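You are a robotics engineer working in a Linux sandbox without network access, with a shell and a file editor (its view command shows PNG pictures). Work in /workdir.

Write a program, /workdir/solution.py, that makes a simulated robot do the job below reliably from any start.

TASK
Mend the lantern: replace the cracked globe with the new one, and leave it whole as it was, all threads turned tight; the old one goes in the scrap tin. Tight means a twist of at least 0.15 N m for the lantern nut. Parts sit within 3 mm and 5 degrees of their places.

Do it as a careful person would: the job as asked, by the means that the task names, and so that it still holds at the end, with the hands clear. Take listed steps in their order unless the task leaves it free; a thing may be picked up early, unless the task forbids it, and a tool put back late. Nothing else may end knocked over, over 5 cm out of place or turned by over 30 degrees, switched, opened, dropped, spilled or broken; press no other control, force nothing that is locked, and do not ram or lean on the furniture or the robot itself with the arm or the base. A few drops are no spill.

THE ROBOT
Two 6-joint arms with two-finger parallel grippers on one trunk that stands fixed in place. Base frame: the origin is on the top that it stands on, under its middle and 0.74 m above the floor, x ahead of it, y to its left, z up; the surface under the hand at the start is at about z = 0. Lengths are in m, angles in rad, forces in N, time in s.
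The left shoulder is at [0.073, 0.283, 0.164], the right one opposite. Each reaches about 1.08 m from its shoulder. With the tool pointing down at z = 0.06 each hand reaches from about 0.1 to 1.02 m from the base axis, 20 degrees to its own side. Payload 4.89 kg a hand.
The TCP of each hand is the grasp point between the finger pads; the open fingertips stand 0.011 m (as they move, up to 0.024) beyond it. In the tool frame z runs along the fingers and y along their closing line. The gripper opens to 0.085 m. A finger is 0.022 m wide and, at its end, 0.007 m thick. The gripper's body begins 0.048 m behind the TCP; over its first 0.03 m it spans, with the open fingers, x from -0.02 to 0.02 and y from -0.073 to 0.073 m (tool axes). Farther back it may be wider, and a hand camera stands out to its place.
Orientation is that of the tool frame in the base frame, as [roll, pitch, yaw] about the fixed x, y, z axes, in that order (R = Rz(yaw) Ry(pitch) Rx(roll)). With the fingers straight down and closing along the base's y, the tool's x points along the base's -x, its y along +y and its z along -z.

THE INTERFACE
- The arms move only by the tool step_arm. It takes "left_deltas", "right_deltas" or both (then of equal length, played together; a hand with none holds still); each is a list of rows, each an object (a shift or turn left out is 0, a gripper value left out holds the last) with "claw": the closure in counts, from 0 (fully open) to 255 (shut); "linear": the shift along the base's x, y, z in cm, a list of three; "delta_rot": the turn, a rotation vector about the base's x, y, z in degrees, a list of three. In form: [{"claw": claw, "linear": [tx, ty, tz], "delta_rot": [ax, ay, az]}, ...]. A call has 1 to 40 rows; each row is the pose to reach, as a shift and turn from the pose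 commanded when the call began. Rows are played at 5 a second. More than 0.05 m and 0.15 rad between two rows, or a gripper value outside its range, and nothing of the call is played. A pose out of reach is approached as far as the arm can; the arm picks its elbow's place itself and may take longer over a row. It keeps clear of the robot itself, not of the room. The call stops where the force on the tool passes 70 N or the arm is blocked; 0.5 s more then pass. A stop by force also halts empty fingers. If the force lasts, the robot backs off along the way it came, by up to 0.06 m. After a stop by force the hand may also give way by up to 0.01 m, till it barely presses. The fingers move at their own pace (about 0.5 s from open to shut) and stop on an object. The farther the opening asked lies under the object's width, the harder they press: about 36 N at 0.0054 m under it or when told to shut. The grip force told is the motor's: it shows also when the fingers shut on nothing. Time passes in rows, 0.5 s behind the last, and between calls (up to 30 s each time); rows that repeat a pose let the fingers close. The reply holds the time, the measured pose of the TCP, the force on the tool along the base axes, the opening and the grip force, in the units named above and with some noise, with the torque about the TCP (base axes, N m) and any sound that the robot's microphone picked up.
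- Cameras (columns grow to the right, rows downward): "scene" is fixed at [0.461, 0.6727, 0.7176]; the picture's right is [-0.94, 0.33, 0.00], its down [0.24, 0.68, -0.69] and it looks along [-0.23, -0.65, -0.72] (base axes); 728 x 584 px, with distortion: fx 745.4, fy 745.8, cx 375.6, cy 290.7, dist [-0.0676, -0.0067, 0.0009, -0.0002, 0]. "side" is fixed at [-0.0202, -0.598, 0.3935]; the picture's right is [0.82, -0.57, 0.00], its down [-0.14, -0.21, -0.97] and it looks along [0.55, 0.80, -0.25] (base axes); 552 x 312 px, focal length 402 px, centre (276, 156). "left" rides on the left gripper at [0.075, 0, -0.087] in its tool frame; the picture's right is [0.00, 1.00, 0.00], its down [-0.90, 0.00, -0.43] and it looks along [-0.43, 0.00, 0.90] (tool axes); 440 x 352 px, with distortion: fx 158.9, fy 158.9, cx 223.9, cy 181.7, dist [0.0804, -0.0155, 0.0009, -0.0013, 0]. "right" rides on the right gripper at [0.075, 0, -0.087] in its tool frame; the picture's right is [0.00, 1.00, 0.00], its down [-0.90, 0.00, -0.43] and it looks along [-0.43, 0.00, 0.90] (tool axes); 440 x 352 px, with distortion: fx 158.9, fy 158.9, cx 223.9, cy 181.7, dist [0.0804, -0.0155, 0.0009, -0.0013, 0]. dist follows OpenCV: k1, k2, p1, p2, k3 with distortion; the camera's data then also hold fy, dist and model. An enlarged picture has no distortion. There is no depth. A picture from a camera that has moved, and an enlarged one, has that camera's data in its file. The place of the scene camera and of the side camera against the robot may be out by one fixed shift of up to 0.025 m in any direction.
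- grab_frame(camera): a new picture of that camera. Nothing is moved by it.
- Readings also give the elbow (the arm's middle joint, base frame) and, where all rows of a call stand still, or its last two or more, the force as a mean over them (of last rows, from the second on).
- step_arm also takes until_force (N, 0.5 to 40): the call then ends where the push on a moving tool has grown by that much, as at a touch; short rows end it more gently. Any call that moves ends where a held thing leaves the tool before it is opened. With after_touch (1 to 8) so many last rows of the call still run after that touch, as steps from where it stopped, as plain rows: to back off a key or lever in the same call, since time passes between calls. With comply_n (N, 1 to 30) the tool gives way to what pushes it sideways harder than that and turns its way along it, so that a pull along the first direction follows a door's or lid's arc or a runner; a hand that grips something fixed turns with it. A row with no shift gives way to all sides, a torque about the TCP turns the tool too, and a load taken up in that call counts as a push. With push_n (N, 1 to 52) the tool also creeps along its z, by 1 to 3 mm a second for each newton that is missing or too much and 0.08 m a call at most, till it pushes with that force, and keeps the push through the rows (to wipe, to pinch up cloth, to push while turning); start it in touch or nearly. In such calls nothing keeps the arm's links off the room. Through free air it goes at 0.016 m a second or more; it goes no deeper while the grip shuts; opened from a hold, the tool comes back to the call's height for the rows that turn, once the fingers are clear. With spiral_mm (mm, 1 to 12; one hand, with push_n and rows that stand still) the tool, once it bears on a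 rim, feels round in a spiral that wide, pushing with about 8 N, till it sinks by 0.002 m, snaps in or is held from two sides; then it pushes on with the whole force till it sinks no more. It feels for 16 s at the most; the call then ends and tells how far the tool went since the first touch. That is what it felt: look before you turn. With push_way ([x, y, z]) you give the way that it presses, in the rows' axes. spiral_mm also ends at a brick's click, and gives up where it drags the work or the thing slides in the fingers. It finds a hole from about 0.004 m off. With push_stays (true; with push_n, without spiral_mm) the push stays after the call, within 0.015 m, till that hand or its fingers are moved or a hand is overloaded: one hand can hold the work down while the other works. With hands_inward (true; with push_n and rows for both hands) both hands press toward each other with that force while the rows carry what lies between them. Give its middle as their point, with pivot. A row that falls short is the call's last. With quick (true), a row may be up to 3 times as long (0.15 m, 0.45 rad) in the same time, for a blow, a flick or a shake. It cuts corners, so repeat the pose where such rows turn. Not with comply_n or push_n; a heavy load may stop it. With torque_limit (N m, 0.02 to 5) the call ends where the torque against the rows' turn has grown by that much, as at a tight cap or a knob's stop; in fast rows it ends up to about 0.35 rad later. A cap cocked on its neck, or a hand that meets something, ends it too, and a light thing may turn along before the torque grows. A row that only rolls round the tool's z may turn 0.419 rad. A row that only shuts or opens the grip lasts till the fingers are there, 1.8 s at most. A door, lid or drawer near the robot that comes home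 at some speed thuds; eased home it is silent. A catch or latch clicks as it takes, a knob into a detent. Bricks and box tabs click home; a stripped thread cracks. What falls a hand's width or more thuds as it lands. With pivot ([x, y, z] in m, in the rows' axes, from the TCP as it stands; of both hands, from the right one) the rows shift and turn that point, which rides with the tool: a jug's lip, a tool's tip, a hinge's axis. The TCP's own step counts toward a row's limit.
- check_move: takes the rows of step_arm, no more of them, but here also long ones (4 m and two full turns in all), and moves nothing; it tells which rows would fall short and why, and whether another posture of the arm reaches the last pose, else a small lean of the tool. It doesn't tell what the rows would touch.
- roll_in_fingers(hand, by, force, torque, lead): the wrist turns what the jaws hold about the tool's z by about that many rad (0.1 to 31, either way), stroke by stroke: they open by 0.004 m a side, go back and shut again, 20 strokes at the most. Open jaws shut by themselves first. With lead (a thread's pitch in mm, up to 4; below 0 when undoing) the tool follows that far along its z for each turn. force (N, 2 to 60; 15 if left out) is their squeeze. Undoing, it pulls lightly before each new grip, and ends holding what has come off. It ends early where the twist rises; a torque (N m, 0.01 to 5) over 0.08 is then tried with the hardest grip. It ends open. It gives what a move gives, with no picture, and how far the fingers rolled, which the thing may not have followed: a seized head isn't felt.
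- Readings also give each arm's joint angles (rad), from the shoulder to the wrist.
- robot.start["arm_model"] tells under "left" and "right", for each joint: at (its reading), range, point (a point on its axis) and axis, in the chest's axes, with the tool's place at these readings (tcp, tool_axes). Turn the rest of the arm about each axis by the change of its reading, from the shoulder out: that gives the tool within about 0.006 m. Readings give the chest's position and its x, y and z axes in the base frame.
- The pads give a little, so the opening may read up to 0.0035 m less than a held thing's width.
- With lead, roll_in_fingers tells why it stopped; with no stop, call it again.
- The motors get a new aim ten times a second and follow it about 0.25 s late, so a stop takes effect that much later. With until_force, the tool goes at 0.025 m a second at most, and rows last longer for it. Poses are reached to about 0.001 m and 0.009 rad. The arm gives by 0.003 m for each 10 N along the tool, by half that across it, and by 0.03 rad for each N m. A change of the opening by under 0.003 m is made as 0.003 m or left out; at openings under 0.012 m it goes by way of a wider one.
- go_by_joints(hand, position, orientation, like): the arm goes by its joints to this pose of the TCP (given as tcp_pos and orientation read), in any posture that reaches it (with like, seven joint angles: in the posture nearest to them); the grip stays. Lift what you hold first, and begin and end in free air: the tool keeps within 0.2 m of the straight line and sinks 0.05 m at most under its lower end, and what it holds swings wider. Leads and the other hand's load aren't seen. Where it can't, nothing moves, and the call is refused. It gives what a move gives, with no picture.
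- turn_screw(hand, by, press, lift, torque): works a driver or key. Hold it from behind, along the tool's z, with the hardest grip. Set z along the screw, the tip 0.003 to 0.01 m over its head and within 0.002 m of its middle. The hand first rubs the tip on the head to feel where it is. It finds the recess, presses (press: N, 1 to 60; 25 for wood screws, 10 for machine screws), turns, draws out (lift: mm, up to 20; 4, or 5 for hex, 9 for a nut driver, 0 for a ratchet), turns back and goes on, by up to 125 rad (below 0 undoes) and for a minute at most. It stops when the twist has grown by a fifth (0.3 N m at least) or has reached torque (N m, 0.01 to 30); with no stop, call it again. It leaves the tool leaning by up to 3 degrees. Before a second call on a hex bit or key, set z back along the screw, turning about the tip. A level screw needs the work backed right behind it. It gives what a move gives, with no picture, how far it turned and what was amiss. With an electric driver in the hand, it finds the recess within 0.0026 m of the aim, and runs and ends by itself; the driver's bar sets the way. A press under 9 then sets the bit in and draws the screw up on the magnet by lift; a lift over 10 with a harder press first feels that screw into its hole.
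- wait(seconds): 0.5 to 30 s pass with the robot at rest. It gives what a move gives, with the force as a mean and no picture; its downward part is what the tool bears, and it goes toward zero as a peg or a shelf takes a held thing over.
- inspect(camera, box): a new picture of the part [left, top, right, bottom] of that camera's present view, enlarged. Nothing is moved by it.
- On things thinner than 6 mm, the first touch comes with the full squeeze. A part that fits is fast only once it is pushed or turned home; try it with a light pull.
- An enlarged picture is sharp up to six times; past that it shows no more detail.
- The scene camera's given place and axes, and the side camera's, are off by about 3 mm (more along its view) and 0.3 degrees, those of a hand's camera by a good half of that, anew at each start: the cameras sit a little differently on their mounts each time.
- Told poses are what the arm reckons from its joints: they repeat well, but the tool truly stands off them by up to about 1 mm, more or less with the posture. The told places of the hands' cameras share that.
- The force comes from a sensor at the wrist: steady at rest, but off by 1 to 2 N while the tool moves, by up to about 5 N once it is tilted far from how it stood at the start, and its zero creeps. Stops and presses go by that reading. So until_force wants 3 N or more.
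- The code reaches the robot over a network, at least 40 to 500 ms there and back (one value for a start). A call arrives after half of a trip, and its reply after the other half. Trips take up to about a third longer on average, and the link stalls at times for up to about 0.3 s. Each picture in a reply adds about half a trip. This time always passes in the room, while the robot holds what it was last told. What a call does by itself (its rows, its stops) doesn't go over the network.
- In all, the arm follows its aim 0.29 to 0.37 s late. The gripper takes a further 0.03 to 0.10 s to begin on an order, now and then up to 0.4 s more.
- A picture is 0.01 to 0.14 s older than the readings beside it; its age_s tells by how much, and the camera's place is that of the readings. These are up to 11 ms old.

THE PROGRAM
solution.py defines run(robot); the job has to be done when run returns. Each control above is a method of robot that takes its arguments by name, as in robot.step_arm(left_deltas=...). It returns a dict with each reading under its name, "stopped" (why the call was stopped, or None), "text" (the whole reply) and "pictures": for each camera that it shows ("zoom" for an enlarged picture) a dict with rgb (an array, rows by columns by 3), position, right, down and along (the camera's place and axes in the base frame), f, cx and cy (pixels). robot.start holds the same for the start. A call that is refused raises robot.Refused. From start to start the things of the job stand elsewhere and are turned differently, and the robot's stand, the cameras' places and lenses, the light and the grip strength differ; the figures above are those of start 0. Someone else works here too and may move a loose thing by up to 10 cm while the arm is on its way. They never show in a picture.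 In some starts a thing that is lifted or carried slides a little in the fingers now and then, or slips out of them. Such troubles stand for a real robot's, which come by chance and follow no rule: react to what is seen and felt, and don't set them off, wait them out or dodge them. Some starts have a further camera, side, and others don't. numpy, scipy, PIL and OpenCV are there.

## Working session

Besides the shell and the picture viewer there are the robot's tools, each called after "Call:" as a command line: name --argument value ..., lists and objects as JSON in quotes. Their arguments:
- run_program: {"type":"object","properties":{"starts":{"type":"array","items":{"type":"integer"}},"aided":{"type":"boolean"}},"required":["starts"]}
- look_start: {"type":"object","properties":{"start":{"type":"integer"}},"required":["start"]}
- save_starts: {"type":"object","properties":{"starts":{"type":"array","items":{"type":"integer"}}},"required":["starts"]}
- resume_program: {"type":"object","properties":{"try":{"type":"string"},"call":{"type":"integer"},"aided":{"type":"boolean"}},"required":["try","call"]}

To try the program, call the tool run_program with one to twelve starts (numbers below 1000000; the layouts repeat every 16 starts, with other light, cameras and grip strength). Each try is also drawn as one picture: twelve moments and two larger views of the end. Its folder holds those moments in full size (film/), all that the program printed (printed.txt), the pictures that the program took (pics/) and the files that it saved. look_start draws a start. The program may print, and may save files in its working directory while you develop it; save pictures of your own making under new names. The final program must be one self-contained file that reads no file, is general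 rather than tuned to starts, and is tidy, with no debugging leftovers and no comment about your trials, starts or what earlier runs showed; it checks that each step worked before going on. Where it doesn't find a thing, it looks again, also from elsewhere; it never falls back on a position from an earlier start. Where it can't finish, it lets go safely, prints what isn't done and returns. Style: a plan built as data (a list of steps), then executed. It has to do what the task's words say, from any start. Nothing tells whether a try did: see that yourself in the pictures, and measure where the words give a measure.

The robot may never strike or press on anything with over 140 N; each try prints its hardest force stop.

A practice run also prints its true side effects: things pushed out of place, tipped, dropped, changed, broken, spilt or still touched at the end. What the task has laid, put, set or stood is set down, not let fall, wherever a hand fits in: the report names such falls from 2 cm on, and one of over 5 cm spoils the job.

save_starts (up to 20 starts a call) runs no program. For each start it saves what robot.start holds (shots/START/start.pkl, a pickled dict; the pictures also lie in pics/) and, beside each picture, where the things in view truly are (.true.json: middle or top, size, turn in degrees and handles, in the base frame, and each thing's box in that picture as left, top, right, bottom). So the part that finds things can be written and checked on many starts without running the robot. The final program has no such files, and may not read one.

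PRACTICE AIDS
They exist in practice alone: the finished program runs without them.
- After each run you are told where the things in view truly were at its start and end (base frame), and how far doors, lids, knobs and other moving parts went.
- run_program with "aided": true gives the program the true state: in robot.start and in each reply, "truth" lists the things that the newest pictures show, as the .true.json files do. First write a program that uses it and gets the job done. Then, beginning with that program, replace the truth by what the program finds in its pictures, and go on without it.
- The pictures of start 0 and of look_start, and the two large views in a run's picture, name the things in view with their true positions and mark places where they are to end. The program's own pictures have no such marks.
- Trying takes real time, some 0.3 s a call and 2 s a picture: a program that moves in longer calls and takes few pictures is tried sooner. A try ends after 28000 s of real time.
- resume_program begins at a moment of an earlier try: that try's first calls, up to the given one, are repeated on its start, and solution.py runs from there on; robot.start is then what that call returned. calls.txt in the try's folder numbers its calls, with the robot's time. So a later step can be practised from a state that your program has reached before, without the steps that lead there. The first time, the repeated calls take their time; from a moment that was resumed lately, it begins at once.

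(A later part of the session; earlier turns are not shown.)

```bash
cd /workdir && head -150 runs/011_start0/log.txt | cut -c1-190
```

```text
[   0    0.0] STEP find the things cpu 0
[   1    1.8]       TRUE lantern tank [0.344, 0.1, 0.086] yaw -87.0 tilt 0 [0.012, 0.16]
[   1    1.8]       TRUE globe [0.353, 0.223, 0.057] yaw -146.0 tilt 0 [0.012, 0.102]
[   1    1.8]       TRUE lantern hood [0.344, 0.1, 0.17] yaw -87.0 tilt 0 [0.144, 0.196]
[   1    1.8]       TRUE lantern nut [0.341, 0.148, 0.155] yaw -87.0 tilt 0 [0.147, 0.163]
[   1    1.8]       TRUE lantern nut [0.346, 0.052, 0.155] yaw -87.0 tilt 0 [0.147, 0.163]
[   1    1.8]       TRUE cracked globe [0.344, 0.1, 0.097] yaw -87.0 tilt 0 [0.052, 0.142]
[   1    1.8]       TRUE scrap tin [0.331, -0.097, 0.025] yaw -89.0 tilt 0 [0.012, 0.037]
[   3    8.3]    arm 11  [0.3597, 0.1005, 0.3802] yaw -0.0 F [0.5, -0.1, -0.5] Mz 0.01 w 0.0852 g 0.0  
[   3    8.3]       TRUE lantern work board [0.307, 0.112, 0.006] yaw -89.0 tilt 0 [0.0, 0.012]
[   4    8.3]    picture 1 [99, 39, 347, 238]
[   4    8.3]   spot lantern . 0.2500 180 -> True ([0.3423 0.1011 0.    ] y-86.8 t0.0) [0.6, 0.29, 0.27]
[   5   11.8]    arm 6  [0.372, 0.2412, 0.3793] yaw -0.0 F [0.5, -0.6, -0.4] Mz 0.01 w 0.0852 g 0.1  
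[   6   11.8]    picture 2 [99, 40, 347, 238]
[   7   15.1]    arm 12  [0.3725, -0.0796, 0.3803] yaw -0.0 F [-0.7, 0.4, 0.1] Mz 0.02 w 0.0852 g 0.0  
[   8   15.1]    picture 3 [99, 39, 347, 238]
[   8   15.1]   board ([0.3039 0.1124 0.012 ] y1.3 t0.0) [0.1304 0.3092] globe ([0.3514 0.224  0.102 ] y-0.0 t0.0) tin ([ 0.3319 -0.0961  0.037 ] y1.4 t0.0)
[   8   15.1] STEP calibrate the hand's camera cpu 8
[   9   15.1]    check every row is in reach
[  10   23.8]    arm 8  [0.3428, 0.1011, 0.2999] yaw -0.0 F [0.2, -0.6, -0.3] Mz 0.01 w 0.0852 g 0.1  
[  11   23.8]    picture 4 [164, 115, 282, 209]
[  11   23.8]   spot first nut . -> True ([0.3456 0.0538 0.163 ] y-71.4 t0.0) [0.78, 0.72, 0.71]
[  11   23.8]   spot second nut . -> True ([0.34   0.1495 0.163 ] y-72.1 t0.0) [0.8, 0.79, 0.78]
[  12   23.8]    check every row is in reach
[  13   27.8]    arm 14  [0.3425, 0.1014, 0.2404] yaw 90.0 F [0.5, 0.5, 0.3] Mz 0.02 w 0.0852 g 0.1  
[  14   27.8]    picture 5 [146, 117, 300, 240]
[  14   27.8]   spot first nut . -> True ([0.3448 0.0529 0.163 ] y-71.6 t0.0) [0.83, 0.67, 0.66]
[  14   27.8]   spot second nut . -> True ([0.3391 0.1494 0.163 ] y-71.0 t0.0) [0.74, 0.64, 0.61]
[  15   27.8]    check every row is in reach
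[  16   30.5]    arm 8  [0.3416, 0.1016, 0.3002] yaw 45.0 F [0.1, -0.3, -0.5] Mz 0.0 w 0.0852 g 0.1  
[  17   30.5]    picture 6 [164, 115, 282, 209]
[  17   30.5]   spot first nut . -> True ([0.3451 0.0534 0.163 ] y-71.6 t0.0) [0.79, 0.72, 0.66]
[  17   30.5]   spot second nut . -> True ([0.3396 0.1492 0.163 ] y-72.1 t0.0) [0.78, 0.67, 0.66]
[  18   30.5]    check every row is in reach
[  19   34.0]    arm 12  [0.3427, 0.1006, 0.2395] yaw -30.0 F [0.3, 0.4, 0.1] Mz 0.02 w 0.0852 g 0.1  
[  20   34.0]    picture 7 [146, 118, 300, 241]
[  20   34.0]   spot first nut . -> True ([0.3465 0.0536 0.163 ] y-69.9 t0.0) [0.78, 0.78, 0.77]
[  20   34.0]   spot second nut . -> True ([0.3408 0.1494 0.163 ] y-72.1 t0.0) [0.81, 0.72, 0.65]
[  21   34.0]    check every row is in reach
[  22   36.8]    arm 8  [0.3421, 0.101, 0.3] yaw -74.9 F [-0.4, 0.0, -0.4] Mz -0.01 w 0.0852 g 0.0  
[  23   36.8]    picture 8 [164, 115, 283, 210]
[  23   36.8]   spot first nut . -> True ([0.3463 0.053  0.163 ] y-70.2 t0.0) [0.82, 0.79, 0.79]
[  23   36.8]   spot second nut . -> True ([0.3407 0.149  0.163 ] y-71.8 t0.0) [0.85, 0.84, 0.74]
[  24   36.8]    check every row is in reach
[  25   39.7]    arm 9  [0.3423, 0.1007, 0.2399] yaw -125.0 F [0.4, 0.3, 0.1] Mz 0.01 w 0.0852 g 0.0  
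[  26   39.7]    picture 9 [146, 117, 300, 241]
[  26   39.7]   spot first nut . -> True ([0.3463 0.0521 0.163 ] y-71.1 t0.0) [0.84, 0.83, 0.83]
[  26   39.7]   spot second nut . -> True ([0.3408 0.148  0.163 ] y-70.8 t0.0) [0.77, 0.64, 0.14]
[  26   39.7]   residuals [-0.6 -0.2  0.9 -0.1  0.7  0.3 -0.2  0.8 -0.5  0.3  0.8 -0.9 -0.3  1.9 -0.2 -0.4  0.5 -0.1  0.6  1.2  0.4 -1.  -0.7 -0.8 -1.2  0.3 -0.1  0.3  1.  -0.9]
[  26   39.7]   mount [-1.2714 -0.3292  1.8794 -0.4256  1.9857  0.9893] ([0.3429 0.1008 0.    ] y-86.7 t0.0)
[  26   39.7] STEP unscrew the first nut cpu 9
[  27   41.4]    arm 3  [0.3425, 0.1009, 0.2554] yaw -125.0 F [0.8, -0.4, 0.0] Mz 0.02 w 0.0852 g 0.2  
[  28   43.5]    arm 7  [0.3454, 0.0528, 0.2551] yaw -86.6 F [0.2, 0.1, -0.2] Mz 0.02 w 0.0852 g 0.1  
[  29   44.9]    arm 3  [0.3453, 0.0535, 0.2324] yaw -86.6 F [0.0, -0.1, 0.2] Mz 0.05 w 0.0852 g 0.0  
[  30   46.5]    arm 2  [0.3454, 0.0535, 0.2323] yaw -86.6 F [0.0, -0.2, 0.0] Mz 0.04 w 0.038 g 0.0  
[  31   46.5]    picture 10 [184, 151, 262, 214]
[  31   46.5]   spot first nut . -> True ([0.3458 0.0529 0.163 ] y-101.4 t0.0) [0.95, 0.95, 0.94]
[  32   47.8]    arm 2  [0.3462, 0.053, 0.2225] yaw -86.6 F [0.1, -0.8, -0.5] Mz 0.03 w 0.038 g 0.1  
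[  33   50.8]    arm 11 {'until_force': 4.0} [0.3458, 0.0527, 0.1773] yaw -86.6 F [0.1, -0.2, 0.0] Mz 0.05 w 0.038 g 0.1  
[  34   50.8]    picture 11 [185, 183, 260, 243]
[  34   50.8]   spot first nut . 0.0060 -> True ([0.3457 0.0529 0.163 ] y-101.4 t0.0) [0.86, 0.82, 0.82]
[  35   52.1]    arm 2  [0.3457, 0.0517, 0.1774] yaw -86.6 F [0.4, -0.1, -0.7] Mz 0.03 w 0.038 g 0.0  
[  36   53.3]    arm 2  [0.3459, 0.0527, 0.1761] yaw -87.1 F [0.5, -0.1, 0.1] Mz 0.03 w 0.038 g 0.0  
[  37   54.5]    arm 2  [0.3454, 0.0516, 0.1762] yaw -86.5 F [-0.4, -0.3, 0.0] Mz 0.01 w 0.038 g 0.1  
[  38   55.6]    arm 2  [0.3457, 0.0529, 0.1772] yaw -86.5 F [0.0, -0.4, -0.4] Mz 0.0 w 0.038 g 0.1  
[  38   55.6]   centre_on first nut -86.6748 -> None ([0.3457 0.0522 0.1621] y-101.5 t0.0)
[  39   58.0]    arm 8  [0.3456, 0.0529, 0.1771] yaw -132.9 F [0.5, 0.3, -0.6] Mz 0.03 w 0.0384 g 0.1  
[  40   58.0]    picture 12 [186, 183, 261, 243]
[  40   58.0]   spot first nut . 0.0060 -> True ([0.3454 0.0524 0.1621] y-101.4 t0.0) [0.96, 0.96, 0.96]
[  41   59.4]    arm 2  [0.3456, 0.0529, 0.1771] yaw -132.9 F [0.2, 0.3, -0.3] Mz 0.02 w 0.0384 g 0.0  
[  42   60.5]    arm 2  [0.3452, 0.0519, 0.176] yaw -132.4 F [0.5, -0.3, -0.4] Mz 0.03 w 0.038 g 0.1  
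[  43   61.7]    arm 2  [0.3454, 0.0525, 0.1771] yaw -132.9 F [0.0, 0.0, -0.8] Mz 0.03 w 0.038 g 0.1  
[  43   61.7]   centre_on first nut -132.6748 -> None ([0.3454 0.0525 0.1622] y-101.6 t0.0)
[  44   74.1]    arm 40  [0.3451, 0.0523, 0.1766] yaw -132.9 F [0.2, 0.0, 0.0] Mz 0.0 w 0.0384 g 0.0  
[  44   74.1]       TRUE lantern nut [0.346, 0.052, 0.156] yaw -174.0 tilt 0 [0.148, 0.164]
[  45   75.4]    arm 2  [0.3454, 0.0524, 0.1764] yaw -132.3 F [0.4, 0.3, 0.0] Mz 0.0 w 0.0384 g 0.0  
[  46   75.4]    picture 13 [186, 183, 261, 243]
[  46   75.4]   spot first nut . 0.0060 -> True ([0.3448 0.0517 0.1622] y-128.2 t0.0) [0.94, 0.94, 0.94]
[  47   76.7]    arm 2  [0.3453, 0.0524, 0.1774] yaw -132.9 F [-0.6, 0.0, -0.6] Mz -0.01 w 0.0384 g 0.1  
[  48   77.9]    arm 2  [0.3451, 0.0514, 0.1775] yaw -132.9 F [0.0, -0.6, 0.4] Mz 0.01 w 0.0384 g 0.0  
[  49   79.1]    arm 2  [0.3453, 0.0523, 0.1773] yaw -132.3 F [0.4, -0.9, 0.2] Mz 0.01 w 0.0384 g 0.0  
[  50   80.2]    arm 2  [0.3443, 0.0519, 0.1772] yaw -132.9 F [0.7, -0.2, 0.0] Mz 0.01 w 0.0384 g 0.0  
[  50   80.2]   centre_on first nut -132.6748 -> None ([0.345  0.052  0.1628] y-128.8 t0.0)
[  51   92.4]    arm 40  [0.3445, 0.0517, 0.1771] yaw -132.8 F [0.5, -0.6, 0.0] Mz 0.02 w 0.0384 g 0.0  
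[  51   92.4]       TRUE lantern tank [0.343, 0.1, 0.086] yaw -88.0 tilt 0 [0.012, 0.16]
[  51   92.4]       TRUE lantern hood [0.343, 0.1, 0.17] yaw -88.0 tilt 0 [0.144, 0.196]
[  51   92.4]       TRUE lantern nut [0.341, 0.147, 0.155] yaw -88.0 tilt 0 [0.147, 0.163]
[  51   92.4]       TRUE lantern nut [0.345, 0.052, 0.157] yaw 141.0 tilt 0 [0.149, 0.165]
[  51   92.4]       TRUE cracked globe [0.343, 0.1, 0.097] yaw -88.0 tilt 0 [0.052, 0.142]
[  52   93.5]    arm 2  [0.3446, 0.0518, 0.1771] yaw -132.8 F [0.1, -0.5, 0.2] Mz 0.01 w 0.0384 g 0.1  
[  53   93.5]    picture 14 [186, 182, 261, 242]
[  53   93.5]   spot first nut . 0.0060 -> True ([0.3436 0.0513 0.1628] y-144.6 t0.0) [0.92, 0.92, 0.92]
[  54   94.9]    arm 2  [0.3435, 0.0523, 0.1784] yaw -132.8 F [-0.2, 0.4, 0.0] Mz -0.01 w 0.0384 g 0.3  
[  55   96.1]    arm 2  [0.3447, 0.0517, 0.1782] yaw -132.3 F [-0.2, -0.6, -0.3] Mz 0.01 w 0.0384 g 0.0  
[  56   97.2]    arm 2  [0.3435, 0.0519, 0.1782] yaw -132.8 F [0.5, -0.6, 0.0] Mz -0.01 w 0.0384 g 0.0  
[  57   98.4]    arm 2  [0.3445, 0.0516, 0.1781] yaw -132.8 F [0.5, -0.1, -0.3] Mz 0.02 w 0.0384 g 0.1  
[  57   98.4]   centre_on first nut -132.6748 -> None ([0.344  0.0518 0.1636] y-144.2 t0.0)
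[  58  110.8]    arm 40  [0.3442, 0.0515, 0.178] yaw -132.8 F [0.3, -0.3, -0.3] Mz -0.01 w 0.0384 g 0.1  
[  58  110.8]       TRUE lantern tank [0.343, 0.099, 0.086] yaw -88.0 tilt 0 [0.012, 0.16]
[  58  110.8]       TRUE lantern hood [0.343, 0.099, 0.17] yaw -88.0 tilt 0 [0.144, 0.196]
[  58  110.8]       TRUE lantern nut [0.344, 0.051, 0.158] yaw 97.0 tilt 0 [0.15, 0.166]
[  58  110.8]       TRUE cracked globe [0.343, 0.099, 0.097] yaw -88.0 tilt 0 [0.052, 0.142]
[  59  111.9]    arm 2  [0.3442, 0.0515, 0.178] yaw -132.7 F [0.2, -0.5, 0.0] Mz -0.01 w 0.0384 g 0.0  
[  60  111.9]    picture 15 [185, 183, 260, 243]
[  60  111.9]   spot first nut . 0.0060 -> True ([0.3427 0.0506 0.1636] y-130.5 t0.0) [0.84, 0.84, 0.82]
[  61  113.3]    arm 2  [0.3429, 0.0512, 0.1791] yaw -132.7 F [-0.1, -0.6, 0.0] Mz 0.01 w 0.0384 g 0.1  
[  62  114.6]    arm 2  [0.3428, 0.0512, 0.1791] yaw -132.7 F [0.0, -0.9, 0.1] Mz 0.02 w 0.0384 g 0.0  
[  63  115.8]    arm 2  [0.3439, 0.0507, 0.1801] yaw -132.7 F [0.1, -0.5, 0.1] Mz 0.01 w 0.0384 g 0.0  
[  64  116.9]    arm 2  [0.3432, 0.052, 0.179] yaw -132.7 F [0.0, -0.2, -0.8] Mz 0.01 w 0.038 g 0.1  
[  64  116.9]   centre_on first nut -132.6748 -> None ([0.3432 0.0512 0.1648] y-127.9 t0.0)
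[  65  129.2]    arm 40  [0.3427, 0.0516, 0.1789] yaw -132.5 F [-0.1, -0.1, -0.3] Mz 0.03 w 0.0384 g 0.1  
[  65  129.2]       TRUE lantern tank [0.342, 0.099, 0.086] yaw -88.0 tilt 0 [0.012, 0.16]
[  65  129.2]       TRUE lantern hood [0.342, 0.099, 0.17] yaw -88.0 tilt 0 [0.144, 0.196]
[  65  129.2]       TRUE lantern nut [0.344, 0.051, 0.159] yaw 7.0 tilt 0 [0.151, 0.167]
[  65  129.2]       TRUE cracked globe [0.342, 0.099, 0.097] yaw -88.0 tilt 0 [0.052, 0.142]
[  66  130.6]    arm 2  [0.3427, 0.0516, 0.1788] yaw -132.4 F [-0.2, 0.0, -0.5] Mz 0.03 w 0.0384 g 0.1  
[  67  130.6]    picture 16 [186, 183, 261, 243]
[  67  130.6]   spot first nut . 0.0060 -> True ([0.3425 0.0508 0.1648] y-127.5 t0.0) [0.95, 0.94, 0.67]
[  68  132.0]    arm 2  [0.3434, 0.0512, 0.1797] yaw -132.9 F [-0.1, -0.5, 0.1] Mz 0.03 w 0.0384 g 0.1  
[  69  133.1]    arm 2  [0.3426, 0.0515, 0.1797] yaw -132.9 F [-0.2, -0.2, -0.1] Mz 0.02 w 0.0384 g 0.0  
[  70  134.3]    arm 2  [0.3426, 0.0515, 0.1797] yaw -132.4 F [-0.2, -0.4, 0.1] Mz 0.02 w 0.0384 g 0.1  
[  71  135.4]    arm 2  [0.3428, 0.0506, 0.1805] yaw -132.9 F [-0.2, -0.4, -0.8] Mz 0.03 w 0.0384 g 0.1  
[  71  135.4]   centre_on first nut -132.6748 -> None ([0.3428 0.0512 0.1654] y-127.4 t0.0)
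[  72  147.9]    arm 40  [0.3429, 0.051, 0.1801] yaw -132.8 F [0.7, -0.1, -0.5] Mz 0.01 w 0.0376 g 0.1  
[  72  147.9]       TRUE lantern nut [0.344, 0.051, 0.16] yaw -45.0 tilt 0 [0.152, 0.168]
[  73  149.0]    arm 2  [0.3438, 0.0506, 0.1811] yaw -132.7 F [0.0, -0.1, -0.6] Mz -0.01 w 0.0376 g 0.1  
[  74  149.0]    picture 17 [184, 182, 259, 242]
[  74  149.0]   spot first nut . 0.0060 -> True ([0.3423 0.0509 0.1654] y-118.6 t0.0) [0.95, 0.95, 0.95]
[  75  150.4]    arm 2  [0.3419, 0.0514, 0.18] yaw -132.7 F [0.4, -0.2, 0.1] Mz 0.0 w 0.0376 g 0.0  
[  76  151.6]    arm 2  [0.343, 0.0512, 0.181] yaw -132.7 F [0.1, -0.2, 0.1] Mz -0.01 w 0.0376 g 0.1  
[  77  152.7]    arm 2  [0.342, 0.0514, 0.1801] yaw -132.7 F [0.0, -0.5, -0.3] Mz 0.0 w 0.0376 g 0.0  
[  78  153.9]    arm 2  [0.3431, 0.0513, 0.181] yaw -132.7 F [0.4, -0.4, -0.7] Mz 0.01 w 0.0376 g 0.0  
[  78  153.9]   centre_on first nut -132.6748 -> None ([0.3426 0.0513 0.1661] y-119.3 t0.0)
[  79  165.9]    arm 40  [0.3428, 0.0511, 0.1805] yaw -132.6 F [0.4, 0.4, -0.1] Mz -0.02 w 0.0384 g 0.1  
[  79  165.9]       TRUE lantern nut [0.343, 0.051, 0.16] yaw -83.0 tilt 0 [0.152, 0.168]
[  80  167.0]    arm 2  [0.3427, 0.051, 0.1805] yaw -132.6 F [-0.1, 0.5, 0.3] Mz 0.0 w 0.0384 g 0.0  
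[  81  167.0]    picture 18 [185, 183, 260, 243]
[  81  167.0]   spot first nut . 0.0060 -> True ([0.3418 0.0505 0.1661] y-127.1 t0.0) [0.92, 0.9, 0.7]
[  82  168.4]    arm 2  [0.3428, 0.051, 0.1815] yaw -132.6 F [-0.4, 0.1, -0.4] Mz 0.0 w 0.0384 g 0.1  
[  83  169.6]    arm 2  [0.342, 0.0513, 0.1814] yaw -132.5 F [0.1, -0.4, -0.8] Mz 0.01 w 0.0384 g 0.0  
[  84  170.8]    arm 2  [0.3418, 0.0512, 0.1814] yaw -133.1 F [0.4, 0.3, -0.1] Mz 0.02 w 0.0384 g 0.1  
[  85  171.9]    arm 2  [0.3423, 0.0505, 0.1819] yaw -132.5 F [-0.3, 0.0, 0.0] Mz 0.0 w 0.0384 g 0.1  
[  85  171.9]   centre_on first nut -132.6748 -> None ([0.3422 0.0509 0.167 ] y-127.8 t0.0)
[  86  184.3]    arm 40  [0.3421, 0.0506, 0.1818] yaw -132.4 F [-0.2, 0.2, 0.1] Mz 0.02 w 0.0376 g 0.0  
[  86  184.3]       TRUE lantern tank [0.342, 0.098, 0.086] yaw -89.0 tilt 0 [0.012, 0.16]
[  86  184.3]       TRUE lantern hood [0.342, 0.098, 0.17] yaw -89.0 tilt 0 [0.144, 0.196]
[  86  184.3]       TRUE lantern nut [0.341, 0.146, 0.155] yaw -89.0 tilt 0 [0.147, 0.163]
[  86  184.3]       TRUE lantern nut [0.342, 0.05, 0.161] yaw -131.0 tilt 0 [0.153, 0.169]
[  86  184.3]       TRUE cracked globe [0.342, 0.098, 0.097] yaw -89.0 tilt 0 [0.052, 0.142]
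[  87  185.4]    arm 2  [0.342, 0.0504, 0.1818] yaw -132.4 F [0.4, 0.5, 0.0] Mz 0.0 w 0.0376 g 0.1  
```

```bash
cd /workdir && grep -v -E "   arm 2  |check every|picture" runs/011_start3/log.txt | cut -c1-200 | sed -n '20,215p' | grep -v -E "TRUE (cracked|lantern hood)" | grep -v "spot first nut . 0.006" | grep -v "spot second nut . 0.006"
```

```text
[  13   31.8]   spot first nut . -> True ([0.374  0.1679 0.163 ] y-90.1 t0.0) [0.94, 0.94, 0.67]
[  13   31.8]   spot second nut . -> True ([0.3985 0.2608 0.163 ] y-89.8 t0.0) [0.89, 0.88, 0.88]
[  15   34.4]    arm 8  [0.3862, 0.2181, 0.3001] yaw 44.9 F [-0.1, -0.1, 0.8] Mz 0.0 w 0.0853 g 0.2  
[  16   34.4]   spot first nut . -> True ([0.3735 0.1698 0.163 ] y-89.9 t0.0) [0.95, 0.95, 0.7]
[  16   34.4]   spot second nut . -> True ([0.3982 0.2627 0.163 ] y-89.5 t0.0) [0.92, 0.77, 0.76]
[  18   37.7]    arm 12  [0.3869, 0.2172, 0.2402] yaw -30.0 F [-0.5, -0.1, 1.0] Mz 0.02 w 0.0853 g 0.0  
[  19   37.7]   spot first nut . -> True ([0.3749 0.172  0.163 ] y-90.3 t0.0) [0.94, 0.94, 0.82]
[  19   37.7]   spot second nut . -> True ([0.3994 0.2646 0.163 ] y-90.0 t0.0) [0.94, 0.94, 0.94]
[  21   40.3]    arm 8  [0.3865, 0.2176, 0.2996] yaw -75.0 F [-0.8, -0.1, 0.5] Mz -0.02 w 0.0853 g 0.0  
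[  22   40.3]   spot first nut . -> True ([0.377  0.1713 0.163 ] y-90.1 t0.0) [0.91, 0.9, 0.77]
[  22   40.3]   spot second nut . -> True ([0.4014 0.2641 0.163 ] y-90.0 t0.0) [0.96, 0.95, 0.17]
[  24   43.0]    arm 9  [0.3873, 0.2179, 0.2405] yaw -125.2 F [-0.2, 0.4, 0.9] Mz 0.01 w 0.0853 g 0.0  
[  25   43.0]   spot first nut . -> True ([0.3781 0.1697 0.163 ] y-89.9 t0.0) [0.87, 0.86, 0.71]
[  25   43.0]   spot second nut . -> True ([0.4027 0.2625 0.163 ] y-90.1 t0.0) [0.92, 0.92, 0.16]
[  25   43.0]   residuals [-0.8  1.2 -0.1  1.6 -0.1  0.1  0.7  0.5  1.1  0.5  0.1 -0.3 -0.1  0.3  0.2 -0.1  0.5 -0.1 -1.3  0.1 -1.4 -0.2 -0.4  1.  -0.9  0.3  0.3 -1.4  0.4 -1.1]
[  25   43.0]   mount [-1.6909  2.4225 -0.1867  4.8392 -0.2081  0.2717] ([0.388  0.2159 0.    ] y-104.9 t0.0)
[  25   43.0] STEP unscrew the first nut cpu 13
[  27   45.8]    arm 4  [0.3759, 0.1699, 0.255] yaw -104.9 F [0.5, 0.2, 1.0] Mz 0.0 w 0.0853 g 0.0  
[  28   47.1]    arm 3  [0.3752, 0.1695, 0.2326] yaw -104.9 F [-0.2, -0.8, 1.2] Mz 0.01 w 0.0853 g 0.1  
[  30   48.6]   spot first nut . -> True ([0.3757 0.1695 0.163 ] y-119.5 t0.0) [0.91, 0.66, 0.65]
[  32   52.5]    arm 10 {'until_force': 4.0} [0.3756, 0.1687, 0.1777] yaw -104.9 F [-1.1, -0.3, 1.4] Mz 0.02 w 0.0384 g 0.1  
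[  37   57.0]   centre_on first nut -104.8622 -> None ([0.3756 0.1698 0.1638] y-119.9 t0.0)
[  38   59.3]    arm 8  [0.3749, 0.1699, 0.1783] yaw -150.7 F [-0.6, -0.6, 1.2] Mz 0.0 w 0.0388 g 0.1  
[  43   63.8]   centre_on first nut -150.8622 -> None ([0.3761 0.1699 0.1641] y-119.9 t0.0)
[  44   75.3]    arm 40  [0.3765, 0.1703, 0.1788] yaw -151.0 F [0.4, -0.7, 0.7] Mz 0.0 w 0.0381 g 0.2  
[  44   75.3]       TRUE lantern tank [0.387, 0.214, 0.086] yaw -104.0 tilt 0 [0.012, 0.16]
[  44   75.3]       TRUE lantern nut [0.399, 0.261, 0.155] yaw -104.0 tilt 0 [0.147, 0.163]
[  44   75.3]       TRUE lantern nut [0.375, 0.168, 0.156] yaw -172.0 tilt 0 [0.148, 0.164]
[  50   81.0]   centre_on first nut -150.8622 -> None ([0.3765 0.1683 0.1649] y-127.0 t0.0)
[  51   92.9]    arm 40  [0.3766, 0.169, 0.1799] yaw -151.2 F [-0.2, -0.1, 0.7] Mz 0.01 w 0.0384 g 0.0  
[  51   92.9]       TRUE lantern tank [0.387, 0.213, 0.086] yaw -103.0 tilt 0 [0.012, 0.16]
[  51   92.9]       TRUE lantern nut [0.398, 0.259, 0.155] yaw -103.0 tilt 0 [0.147, 0.163]
[  51   92.9]       TRUE lantern nut [0.376, 0.166, 0.157] yaw 131.0 tilt 0 [0.149, 0.165]
[  57   98.5]   centre_on first nut -150.8622 -> None ([0.3776 0.1666 0.1658] y-124.0 t0.0)
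[  58  110.0]    arm 40  [0.3782, 0.1672, 0.1801] yaw -150.7 F [-0.2, 0.0, 0.2] Mz 0.0 w 0.0384 g 0.1  
[  58  110.0]       TRUE lantern tank [0.388, 0.212, 0.086] yaw -102.0 tilt 0 [0.012, 0.16]
[  58  110.0]       TRUE lantern nut [0.398, 0.259, 0.155] yaw -102.0 tilt 0 [0.147, 0.163]
[  58  110.0]       TRUE lantern nut [0.377, 0.165, 0.158] yaw 83.0 tilt 0 [0.15, 0.166]
[  64  115.6]   centre_on first nut -150.8622 -> None ([0.3784 0.1653 0.1666] y-112.0 t0.0)
[  65  127.5]    arm 40  [0.3789, 0.1654, 0.1812] yaw -150.7 F [0.2, -0.7, 0.3] Mz 0.0 w 0.0384 g 0.1  
[  65  127.5]       TRUE lantern tank [0.388, 0.21, 0.086] yaw -101.0 tilt 0 [0.012, 0.16]
[  65  127.5]       TRUE lantern nut [0.397, 0.257, 0.155] yaw -101.0 tilt 0 [0.147, 0.163]
[  65  127.5]       TRUE lantern nut [0.378, 0.163, 0.159] yaw 39.0 tilt 0 [0.151, 0.167]
[  71  133.1]   centre_on first nut -150.8622 -> None ([0.3792 0.1639 0.1676] y-96.4 t0.0)
[  72  144.8]    arm 40  [0.3786, 0.1638, 0.1819] yaw -151.0 F [0.0, -0.7, 1.1] Mz 0.0 w 0.0384 g 0.0  
[  72  144.8]       TRUE lantern nut [0.378, 0.163, 0.16] yaw -5.0 tilt 0 [0.152, 0.168]
[  78  150.4]   centre_on first nut -150.8622 -> None ([0.3791 0.1638 0.1683] y-110.3 t0.0)
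[  79  162.1]    arm 40  [0.3798, 0.1637, 0.1824] yaw -150.6 F [0.1, 0.3, 1.9] Mz 0.0 w 0.0384 g 0.0  
[  79  162.1]       TRUE lantern tank [0.387, 0.209, 0.086] yaw -100.0 tilt 0 [0.012, 0.16]
[  79  162.1]       TRUE lantern nut [0.396, 0.256, 0.155] yaw -100.0 tilt 0 [0.147, 0.163]
[  79  162.1]       TRUE lantern nut [0.379, 0.162, 0.161] yaw -50.0 tilt 0 [0.153, 0.169]
[  85  167.7]   centre_on first nut -150.8622 -> None ([0.3795 0.1627 0.1693] y-94.7 t0.0)
[  86  180.1]    arm 40  [0.3796, 0.1631, 0.1838] yaw -151.0 F [0.6, -0.2, 0.9] Mz 0.01 w 0.0384 g 0.0  
[  86  180.1]       TRUE lantern tank [0.387, 0.208, 0.086] yaw -100.0 tilt 0 [0.012, 0.16]
[  86  180.1]       TRUE lantern nut [0.396, 0.255, 0.155] yaw -100.0 tilt 0 [0.147, 0.163]
[  86  180.1]       TRUE lantern nut [0.379, 0.161, 0.161] yaw -46.0 tilt 0 [0.153, 0.17]
[  87  182.3]    arm 8  [0.3795, 0.1632, 0.1843] yaw -104.6 F [0.5, -0.2, 2.4] Mz 0.01 w 0.0384 g 0.1  
[  89  183.6]   centre_on first nut -104.8622 -> None ([0.3793 0.1618 0.17  ] y-90.7 t0.0)
[  90  184.9]       TRUE lantern nut [0.395, 0.255, 0.155] yaw -100.0 tilt 0 [0.147, 0.163]
[  90  184.9]       TRUE lantern nut [0.379, 0.161, 0.162] yaw -36.0 tilt 0 [0.153, 0.17]
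[  91  184.9]   close_on first nut -> None ([-0.0003  0.0007 -0.014 ] y23.3 t0.1)
[  92  187.4]    arm 9 {'until_force': 4.0} [0.3794, 0.1623, 0.1991] yaw -105.1 F [0.3, -0.5, -0.3] Mz -0.01 w 0.0269 g 21.5  
[  92  187.4]       TRUE lantern nut [0.379, 0.161, 0.176] yaw -36.0 tilt 0 [0.168, 0.184]
[  93  189.1]    arm 5  [0.3793, 0.1623, 0.2544] yaw -105.1 F [0.7, 0.2, 0.3] Mz 0.0 w 0.0269 g 21.5  
[  93  189.1]       TRUE lantern nut [0.379, 0.161, 0.232] yaw -36.0 tilt 0 [0.224, 0.24]
[  93  189.1] STEP put the first nut aside cpu 14
[  94  189.1]   parking_pose first nut -> ([0.3341 0.3666 0.0425] y-120.0 t0.0) 
[  95  191.5]    arm 8  [0.334, 0.3657, 0.2548] yaw -119.8 F [0.0, -0.9, 0.1] Mz 0.0 w 0.0269 g 22.0  
[  95  191.5]       TRUE lantern nut [0.333, 0.365, 0.232] yaw -51.0 tilt 0 [0.224, 0.24]
[  96  191.5]   spot scrap tin . -> False ([0.3516 0.0166 0.037 ] y-14.1 t0.0) []
[  96  191.5]   spot scrap tin . 0.1100 180 -> False ([0.3516 0.0166 0.037 ] y-14.1 t0.0) [0.06, 0.05, 0.05]
[  96  191.5]   spot new globe . -> True ([0.4581 0.3459 0.102 ] y-0.0 t0.0) [0.85, 0.85, 0.44]
[  97  191.5]   check_grip -> False ([-0.0001  0.0002 -0.014 ] y23.9 t0.1)
[  98  201.2]    arm 40 {'until_force': 4.0} [0.3337, 0.3672, 0.0477] yaw -119.8 F [0.6, -0.8, 0.1] Mz 0.01 w 0.0269 g 21.3  
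[  98  201.2]       TRUE lantern nut [0.334, 0.366, 0.025] yaw -51.0 tilt 0 [0.017, 0.033]
[  99  201.2]   check_grip -> False ([-0.0006  0.0005 -0.014 ] y23.7 t0.1)
[ 100  202.5]       TRUE lantern nut [0.334, 0.366, 0.024] yaw -52.0 tilt 0 [0.016, 0.032]
[ 101  203.8]       TRUE lantern nut [0.332, 0.366, 0.025] yaw -51.0 tilt 0 [0.017, 0.033]
[ 102  204.9]       TRUE lantern nut [0.333, 0.366, 0.025] yaw -51.0 tilt 0 [0.017, 0.033]
[ 103  206.0]       TRUE lantern nut [0.333, 0.365, 0.024] yaw -52.0 tilt 0 [0.016, 0.033]
[ 104  207.6]    arm 10 {'until_force': 4.0} [0.3336, 0.3656, 0.0423] yaw -120.3 F [0.1, -0.9, 1.8] Mz 0.02 w 0.0269 g 21.8 stopped in row 5 (left hand): the force on the tool changed by as much as wa
[ 104  207.6]       TRUE lantern nut [0.333, 0.365, 0.02] yaw -52.0 tilt 0 [0.012, 0.028]
[ 106  212.2]    arm 13 {'until_force': 4.0} [0.3337, 0.3661, 0.097] yaw -120.3 F [0.3, 0.1, 0.3] Mz 0.0 w 0.0384 g 0.0  
[ 106  212.2]   set_down ([0.3341 0.3666 0.028 ] y-120.0 t0.0) -120.0000 -> None 
[ 107  212.2]   spot first nut . -> True ([0.3339 0.3657 0.028 ] y-96.8 t0.0) [0.98, 0.98, 0.68]
[ 107  212.2]   confirm first nut 0.0100 -> None 
[ 107  212.2] STEP unscrew the second nut cpu 14
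[ 108  215.4]    arm 12  [0.3338, 0.3661, 0.2555] yaw -120.3 F [-0.2, -1.1, 0.7] Mz -0.01 w 0.0384 g 0.1  
[ 109  217.3]    arm 6  [0.4001, 0.2625, 0.2548] yaw -104.8 F [-0.1, 0.0, 1.0] Mz 0.01 w 0.0384 g 0.1  
[ 110  218.6]    arm 3  [0.3999, 0.262, 0.2325] yaw -104.8 F [0.3, -0.7, 1.1] Mz 0.01 w 0.0384 g 0.1  
[ 112  219.7]   spot second nut . -> True ([0.3961 0.2553 0.163 ] y-114.7 t0.0) [0.88, 0.86, 0.22]
[ 114  223.8]    arm 11 {'until_force': 4.0} [0.3957, 0.2551, 0.1769] yaw -104.8 F [0.4, -1.3, 0.0] Mz 0.01 w 0.0384 g 0.1  
[ 119  228.3]   centre_on second nut -104.8622 -> None ([0.3961 0.2559 0.1641] y-115.1 t0.0)
[ 120  230.6]    arm 8  [0.3963, 0.2555, 0.1786] yaw -151.2 F [-0.3, -0.9, 0.5] Mz 0.01 w 0.0384 g 0.1  
[ 125  235.1]   centre_on second nut -150.8622 -> None ([0.3967 0.2559 0.1641] y-115.1 t0.0)
[ 126  246.6]    arm 40  [0.3966, 0.2554, 0.1786] yaw -150.9 F [-0.8, 0.3, 0.2] Mz 0.0 w 0.0381 g 0.1  
[ 126  246.6]       TRUE lantern nut [0.396, 0.255, 0.156] yaw -170.0 tilt 0 [0.148, 0.164]
[ 132  252.2]   centre_on second nut -150.8622 -> None ([0.3973 0.2563 0.1648] y-125.2 t0.0)
[ 133  263.9]    arm 40  [0.3972, 0.2559, 0.1791] yaw -151.2 F [0.1, -1.0, 1.4] Mz 0.01 w 0.0384 g 0.1  
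[ 133  263.9]       TRUE lantern tank [0.388, 0.208, 0.086] yaw -101.0 tilt 0 [0.012, 0.16]
[ 133  263.9]       TRUE lantern nut [0.397, 0.255, 0.157] yaw 125.0 tilt 0 [0.149, 0.165]
[ 136  266.2]   centre_on second nut -150.8622 -> None ([0.398  0.2563 0.1657] y-129.6 t0.0)
[ 137  277.9]    arm 40  [0.398, 0.256, 0.18] yaw -150.8 F [-0.2, -1.0, 0.5] Mz -0.01 w 0.0381 g 0.1  
[ 137  277.9]       TRUE lantern tank [0.388, 0.209, 0.086] yaw -101.0 tilt 0 [0.012, 0.16]
[ 137  277.9]       TRUE lantern nut [0.397, 0.256, 0.158] yaw 68.0 tilt 0 [0.15, 0.166]
[ 143  283.5]   centre_on second nut -150.8622 -> None ([0.3984 0.2564 0.1663] y-126.7 t0.0)
[ 144  295.2]    arm 40  [0.399, 0.2568, 0.1814] yaw -151.3 F [0.0, -0.1, 1.1] Mz 0.0 w 0.0381 g 0.1  
[ 144  295.2]       TRUE lantern tank [0.389, 0.209, 0.086] yaw -101.0 tilt 0 [0.012, 0.16]
[ 144  295.2]       TRUE lantern nut [0.398, 0.256, 0.159] yaw 17.0 tilt 0 [0.151, 0.167]
[ 150  300.8]   centre_on second nut -150.8622 -> None ([0.3992 0.2564 0.1673] y-117.6 t0.0)
[ 151  312.0]    arm 40  [0.3993, 0.2556, 0.1812] yaw -151.1 F [0.3, -0.4, 0.2] Mz 0.0 w 0.0381 g 0.0  
[ 151  312.0]       TRUE lantern tank [0.389, 0.209, 0.086] yaw -102.0 tilt 0 [0.012, 0.16]
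[ 151  312.0]       TRUE lantern nut [0.399, 0.256, 0.16] yaw -77.0 tilt 0 [0.152, 0.168]
[ 155  315.5]   centre_on second nut -150.8622 -> None ([0.3997 0.2566 0.168 ] y-122.2 t0.0)
[ 156  327.3]    arm 40  [0.4004, 0.2568, 0.1821] yaw -151.1 F [-0.6, 0.1, 1.2] Mz 0.0 w 0.0381 g 0.0  
[ 156  327.3]       TRUE lantern nut [0.399, 0.256, 0.16] yaw -124.0 tilt 0 [0.152, 0.168]
[ 156  327.3]       TRUE scrap tin [0.352, 0.013, 0.025] yaw -14.0 tilt 0 [0.012, 0.037]
[ 162  332.9]   centre_on second nut -150.8622 -> None ([0.4001 0.2569 0.169 ] y-108.7 t0.0)
[ 163  344.6]    arm 40  [0.4, 0.2571, 0.1833] yaw -150.8 F [0.3, -0.6, 1.2] Mz 0.01 w 0.0381 g 0.0  
[ 163  344.6]       TRUE lantern tank [0.39, 0.21, 0.086] yaw -102.0 tilt 0 [0.012, 0.16]
[ 163  344.6]       TRUE lantern nut [0.4, 0.256, 0.161] yaw -161.0 tilt 0 [0.153, 0.169]
[ 164  346.9]    arm 8  [0.4001, 0.2571, 0.1833] yaw -104.8 F [0.6, 0.1, 1.1] Mz 0.0 w 0.0381 g 0.1  
[ 169  351.4]   centre_on second nut -104.8622 -> None ([0.4001 0.2572 0.17  ] y-116.1 t0.0)
[ 171  352.7]   close_on second nut -> None ([-0.      0.0004 -0.0152] y-11.6 t0.3)
[ 172  353.9]    arm 9 {'until_force': 4.0} [0.3998, 0.2573, 0.1852] yaw -104.8 F [-0.6, -0.5, 0.7] Mz 0.02 w 0.0286 g 28.4 stopped in row 3 (left hand): the force on the tool changed by as much as wa
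[ 172  353.9]       TRUE lantern nut [0.4, 0.257, 0.161] yaw -161.0 tilt 0 [0.153, 0.169]
[ 172  353.9] PRINT Trying to unscrew the second nut: the second nut is stuck.
[ 173  354.8]    arm 1  [0.3998, 0.2573, 0.1852] yaw -104.8 F [0.1, -0.8, 0.8] Mz 0.02 w 0.0286 g 28.7  
[ 173  354.8]       TRUE lantern nut [0.4, 0.257, 0.161] yaw -162.0 tilt 0 [0.153, 0.169]
[ 175  358.0]    arm 6  [0.4002, 0.2568, 0.2552] yaw -104.8 F [0.2, -0.7, 0.6] Mz -0.01 w 0.0405 g 0.1  
[ 178  360.8]   spot second nut . -> True ([0.4004 0.2572 0.17  ] y-116.5 t0.0) [0.98, 0.98, 0.69]
[ 180  364.7]    arm 10 {'until_force': 4.0} [0.4009, 0.2573, 0.1846] yaw -104.8 F [0.4, 0.3, 1.7] Mz 0.01 w 0.0377 g 0.0  
[ 185  369.2]   centre_on second nut -104.8622 -> None ([0.4003 0.2573 0.1698] y-116.5 t0.0)
[ 186  371.5]    arm 8  [0.4004, 0.2567, 0.1841] yaw -150.8 F [0.1, -0.1, 1.1] Mz 0.0 w 0.0377 g 0.0  
[ 191  376.0]   centre_on second nut -150.8622 -> None ([0.4006 0.2572 0.1699] y-116.5 t0.0)
[ 192  387.4]    arm 40  [0.3996, 0.2573, 0.1844] yaw -150.8 F [0.0, 0.4, 0.7] Mz 0.0 w 0.0384 g 0.0  
[ 192  387.4]       TRUE globe [0.458, 0.345, 0.057] yaw 139.0 tilt 0 [0.012, 0.102]
[ 192  387.4]       TRUE lantern nut [0.4, 0.257, 0.162] yaw 103.0 tilt 0 [0.154, 0.17]
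[ 193  389.7]    arm 8  [0.3999, 0.2573, 0.1842] yaw -105.1 F [0.5, 0.0, 0.4] Mz 0.0 w 0.0384 g 0.0  
[ 195  391.0]   centre_on second nut -104.8622 -> None ([0.4006 0.2579 0.17  ] y-121.6 t0.0)
[ 196  392.3]       TRUE lantern nut [0.4, 0.257, 0.162] yaw 98.0 tilt 0 [0.153, 0.17]
[ 197  392.3]   close_on second nut -> None ([-0.      0.0004 -0.0148] y-22.5 t0.1)
[ 198  394.9]    arm 9 {'until_force': 4.0} [0.4, 0.258, 0.1993] yaw -104.6 F [0.6, 0.5, -0.2] Mz -0.01 w 0.0269 g 21.8  
[ 198  394.9]       TRUE lantern nut [0.4, 0.257, 0.176] yaw 98.0 tilt 0 [0.168, 0.184]
[ 199  396.6]    arm 5  [0.3998, 0.2582, 0.2549] yaw -104.6 F [-0.2, -0.4, -0.3] Mz -0.01 w 0.0269 g 22.0  
[ 199  396.6]       TRUE lantern nut [0.4, 0.257, 0.232] yaw 98.0 tilt 0 [0.224, 0.24]
[ 199  396.6] STEP put the second nut aside cpu 15
[ 200  396.6]   parking_pose second nut -> ([0.2741 0.3266 0.0425] y30.0 t0.0) 
```

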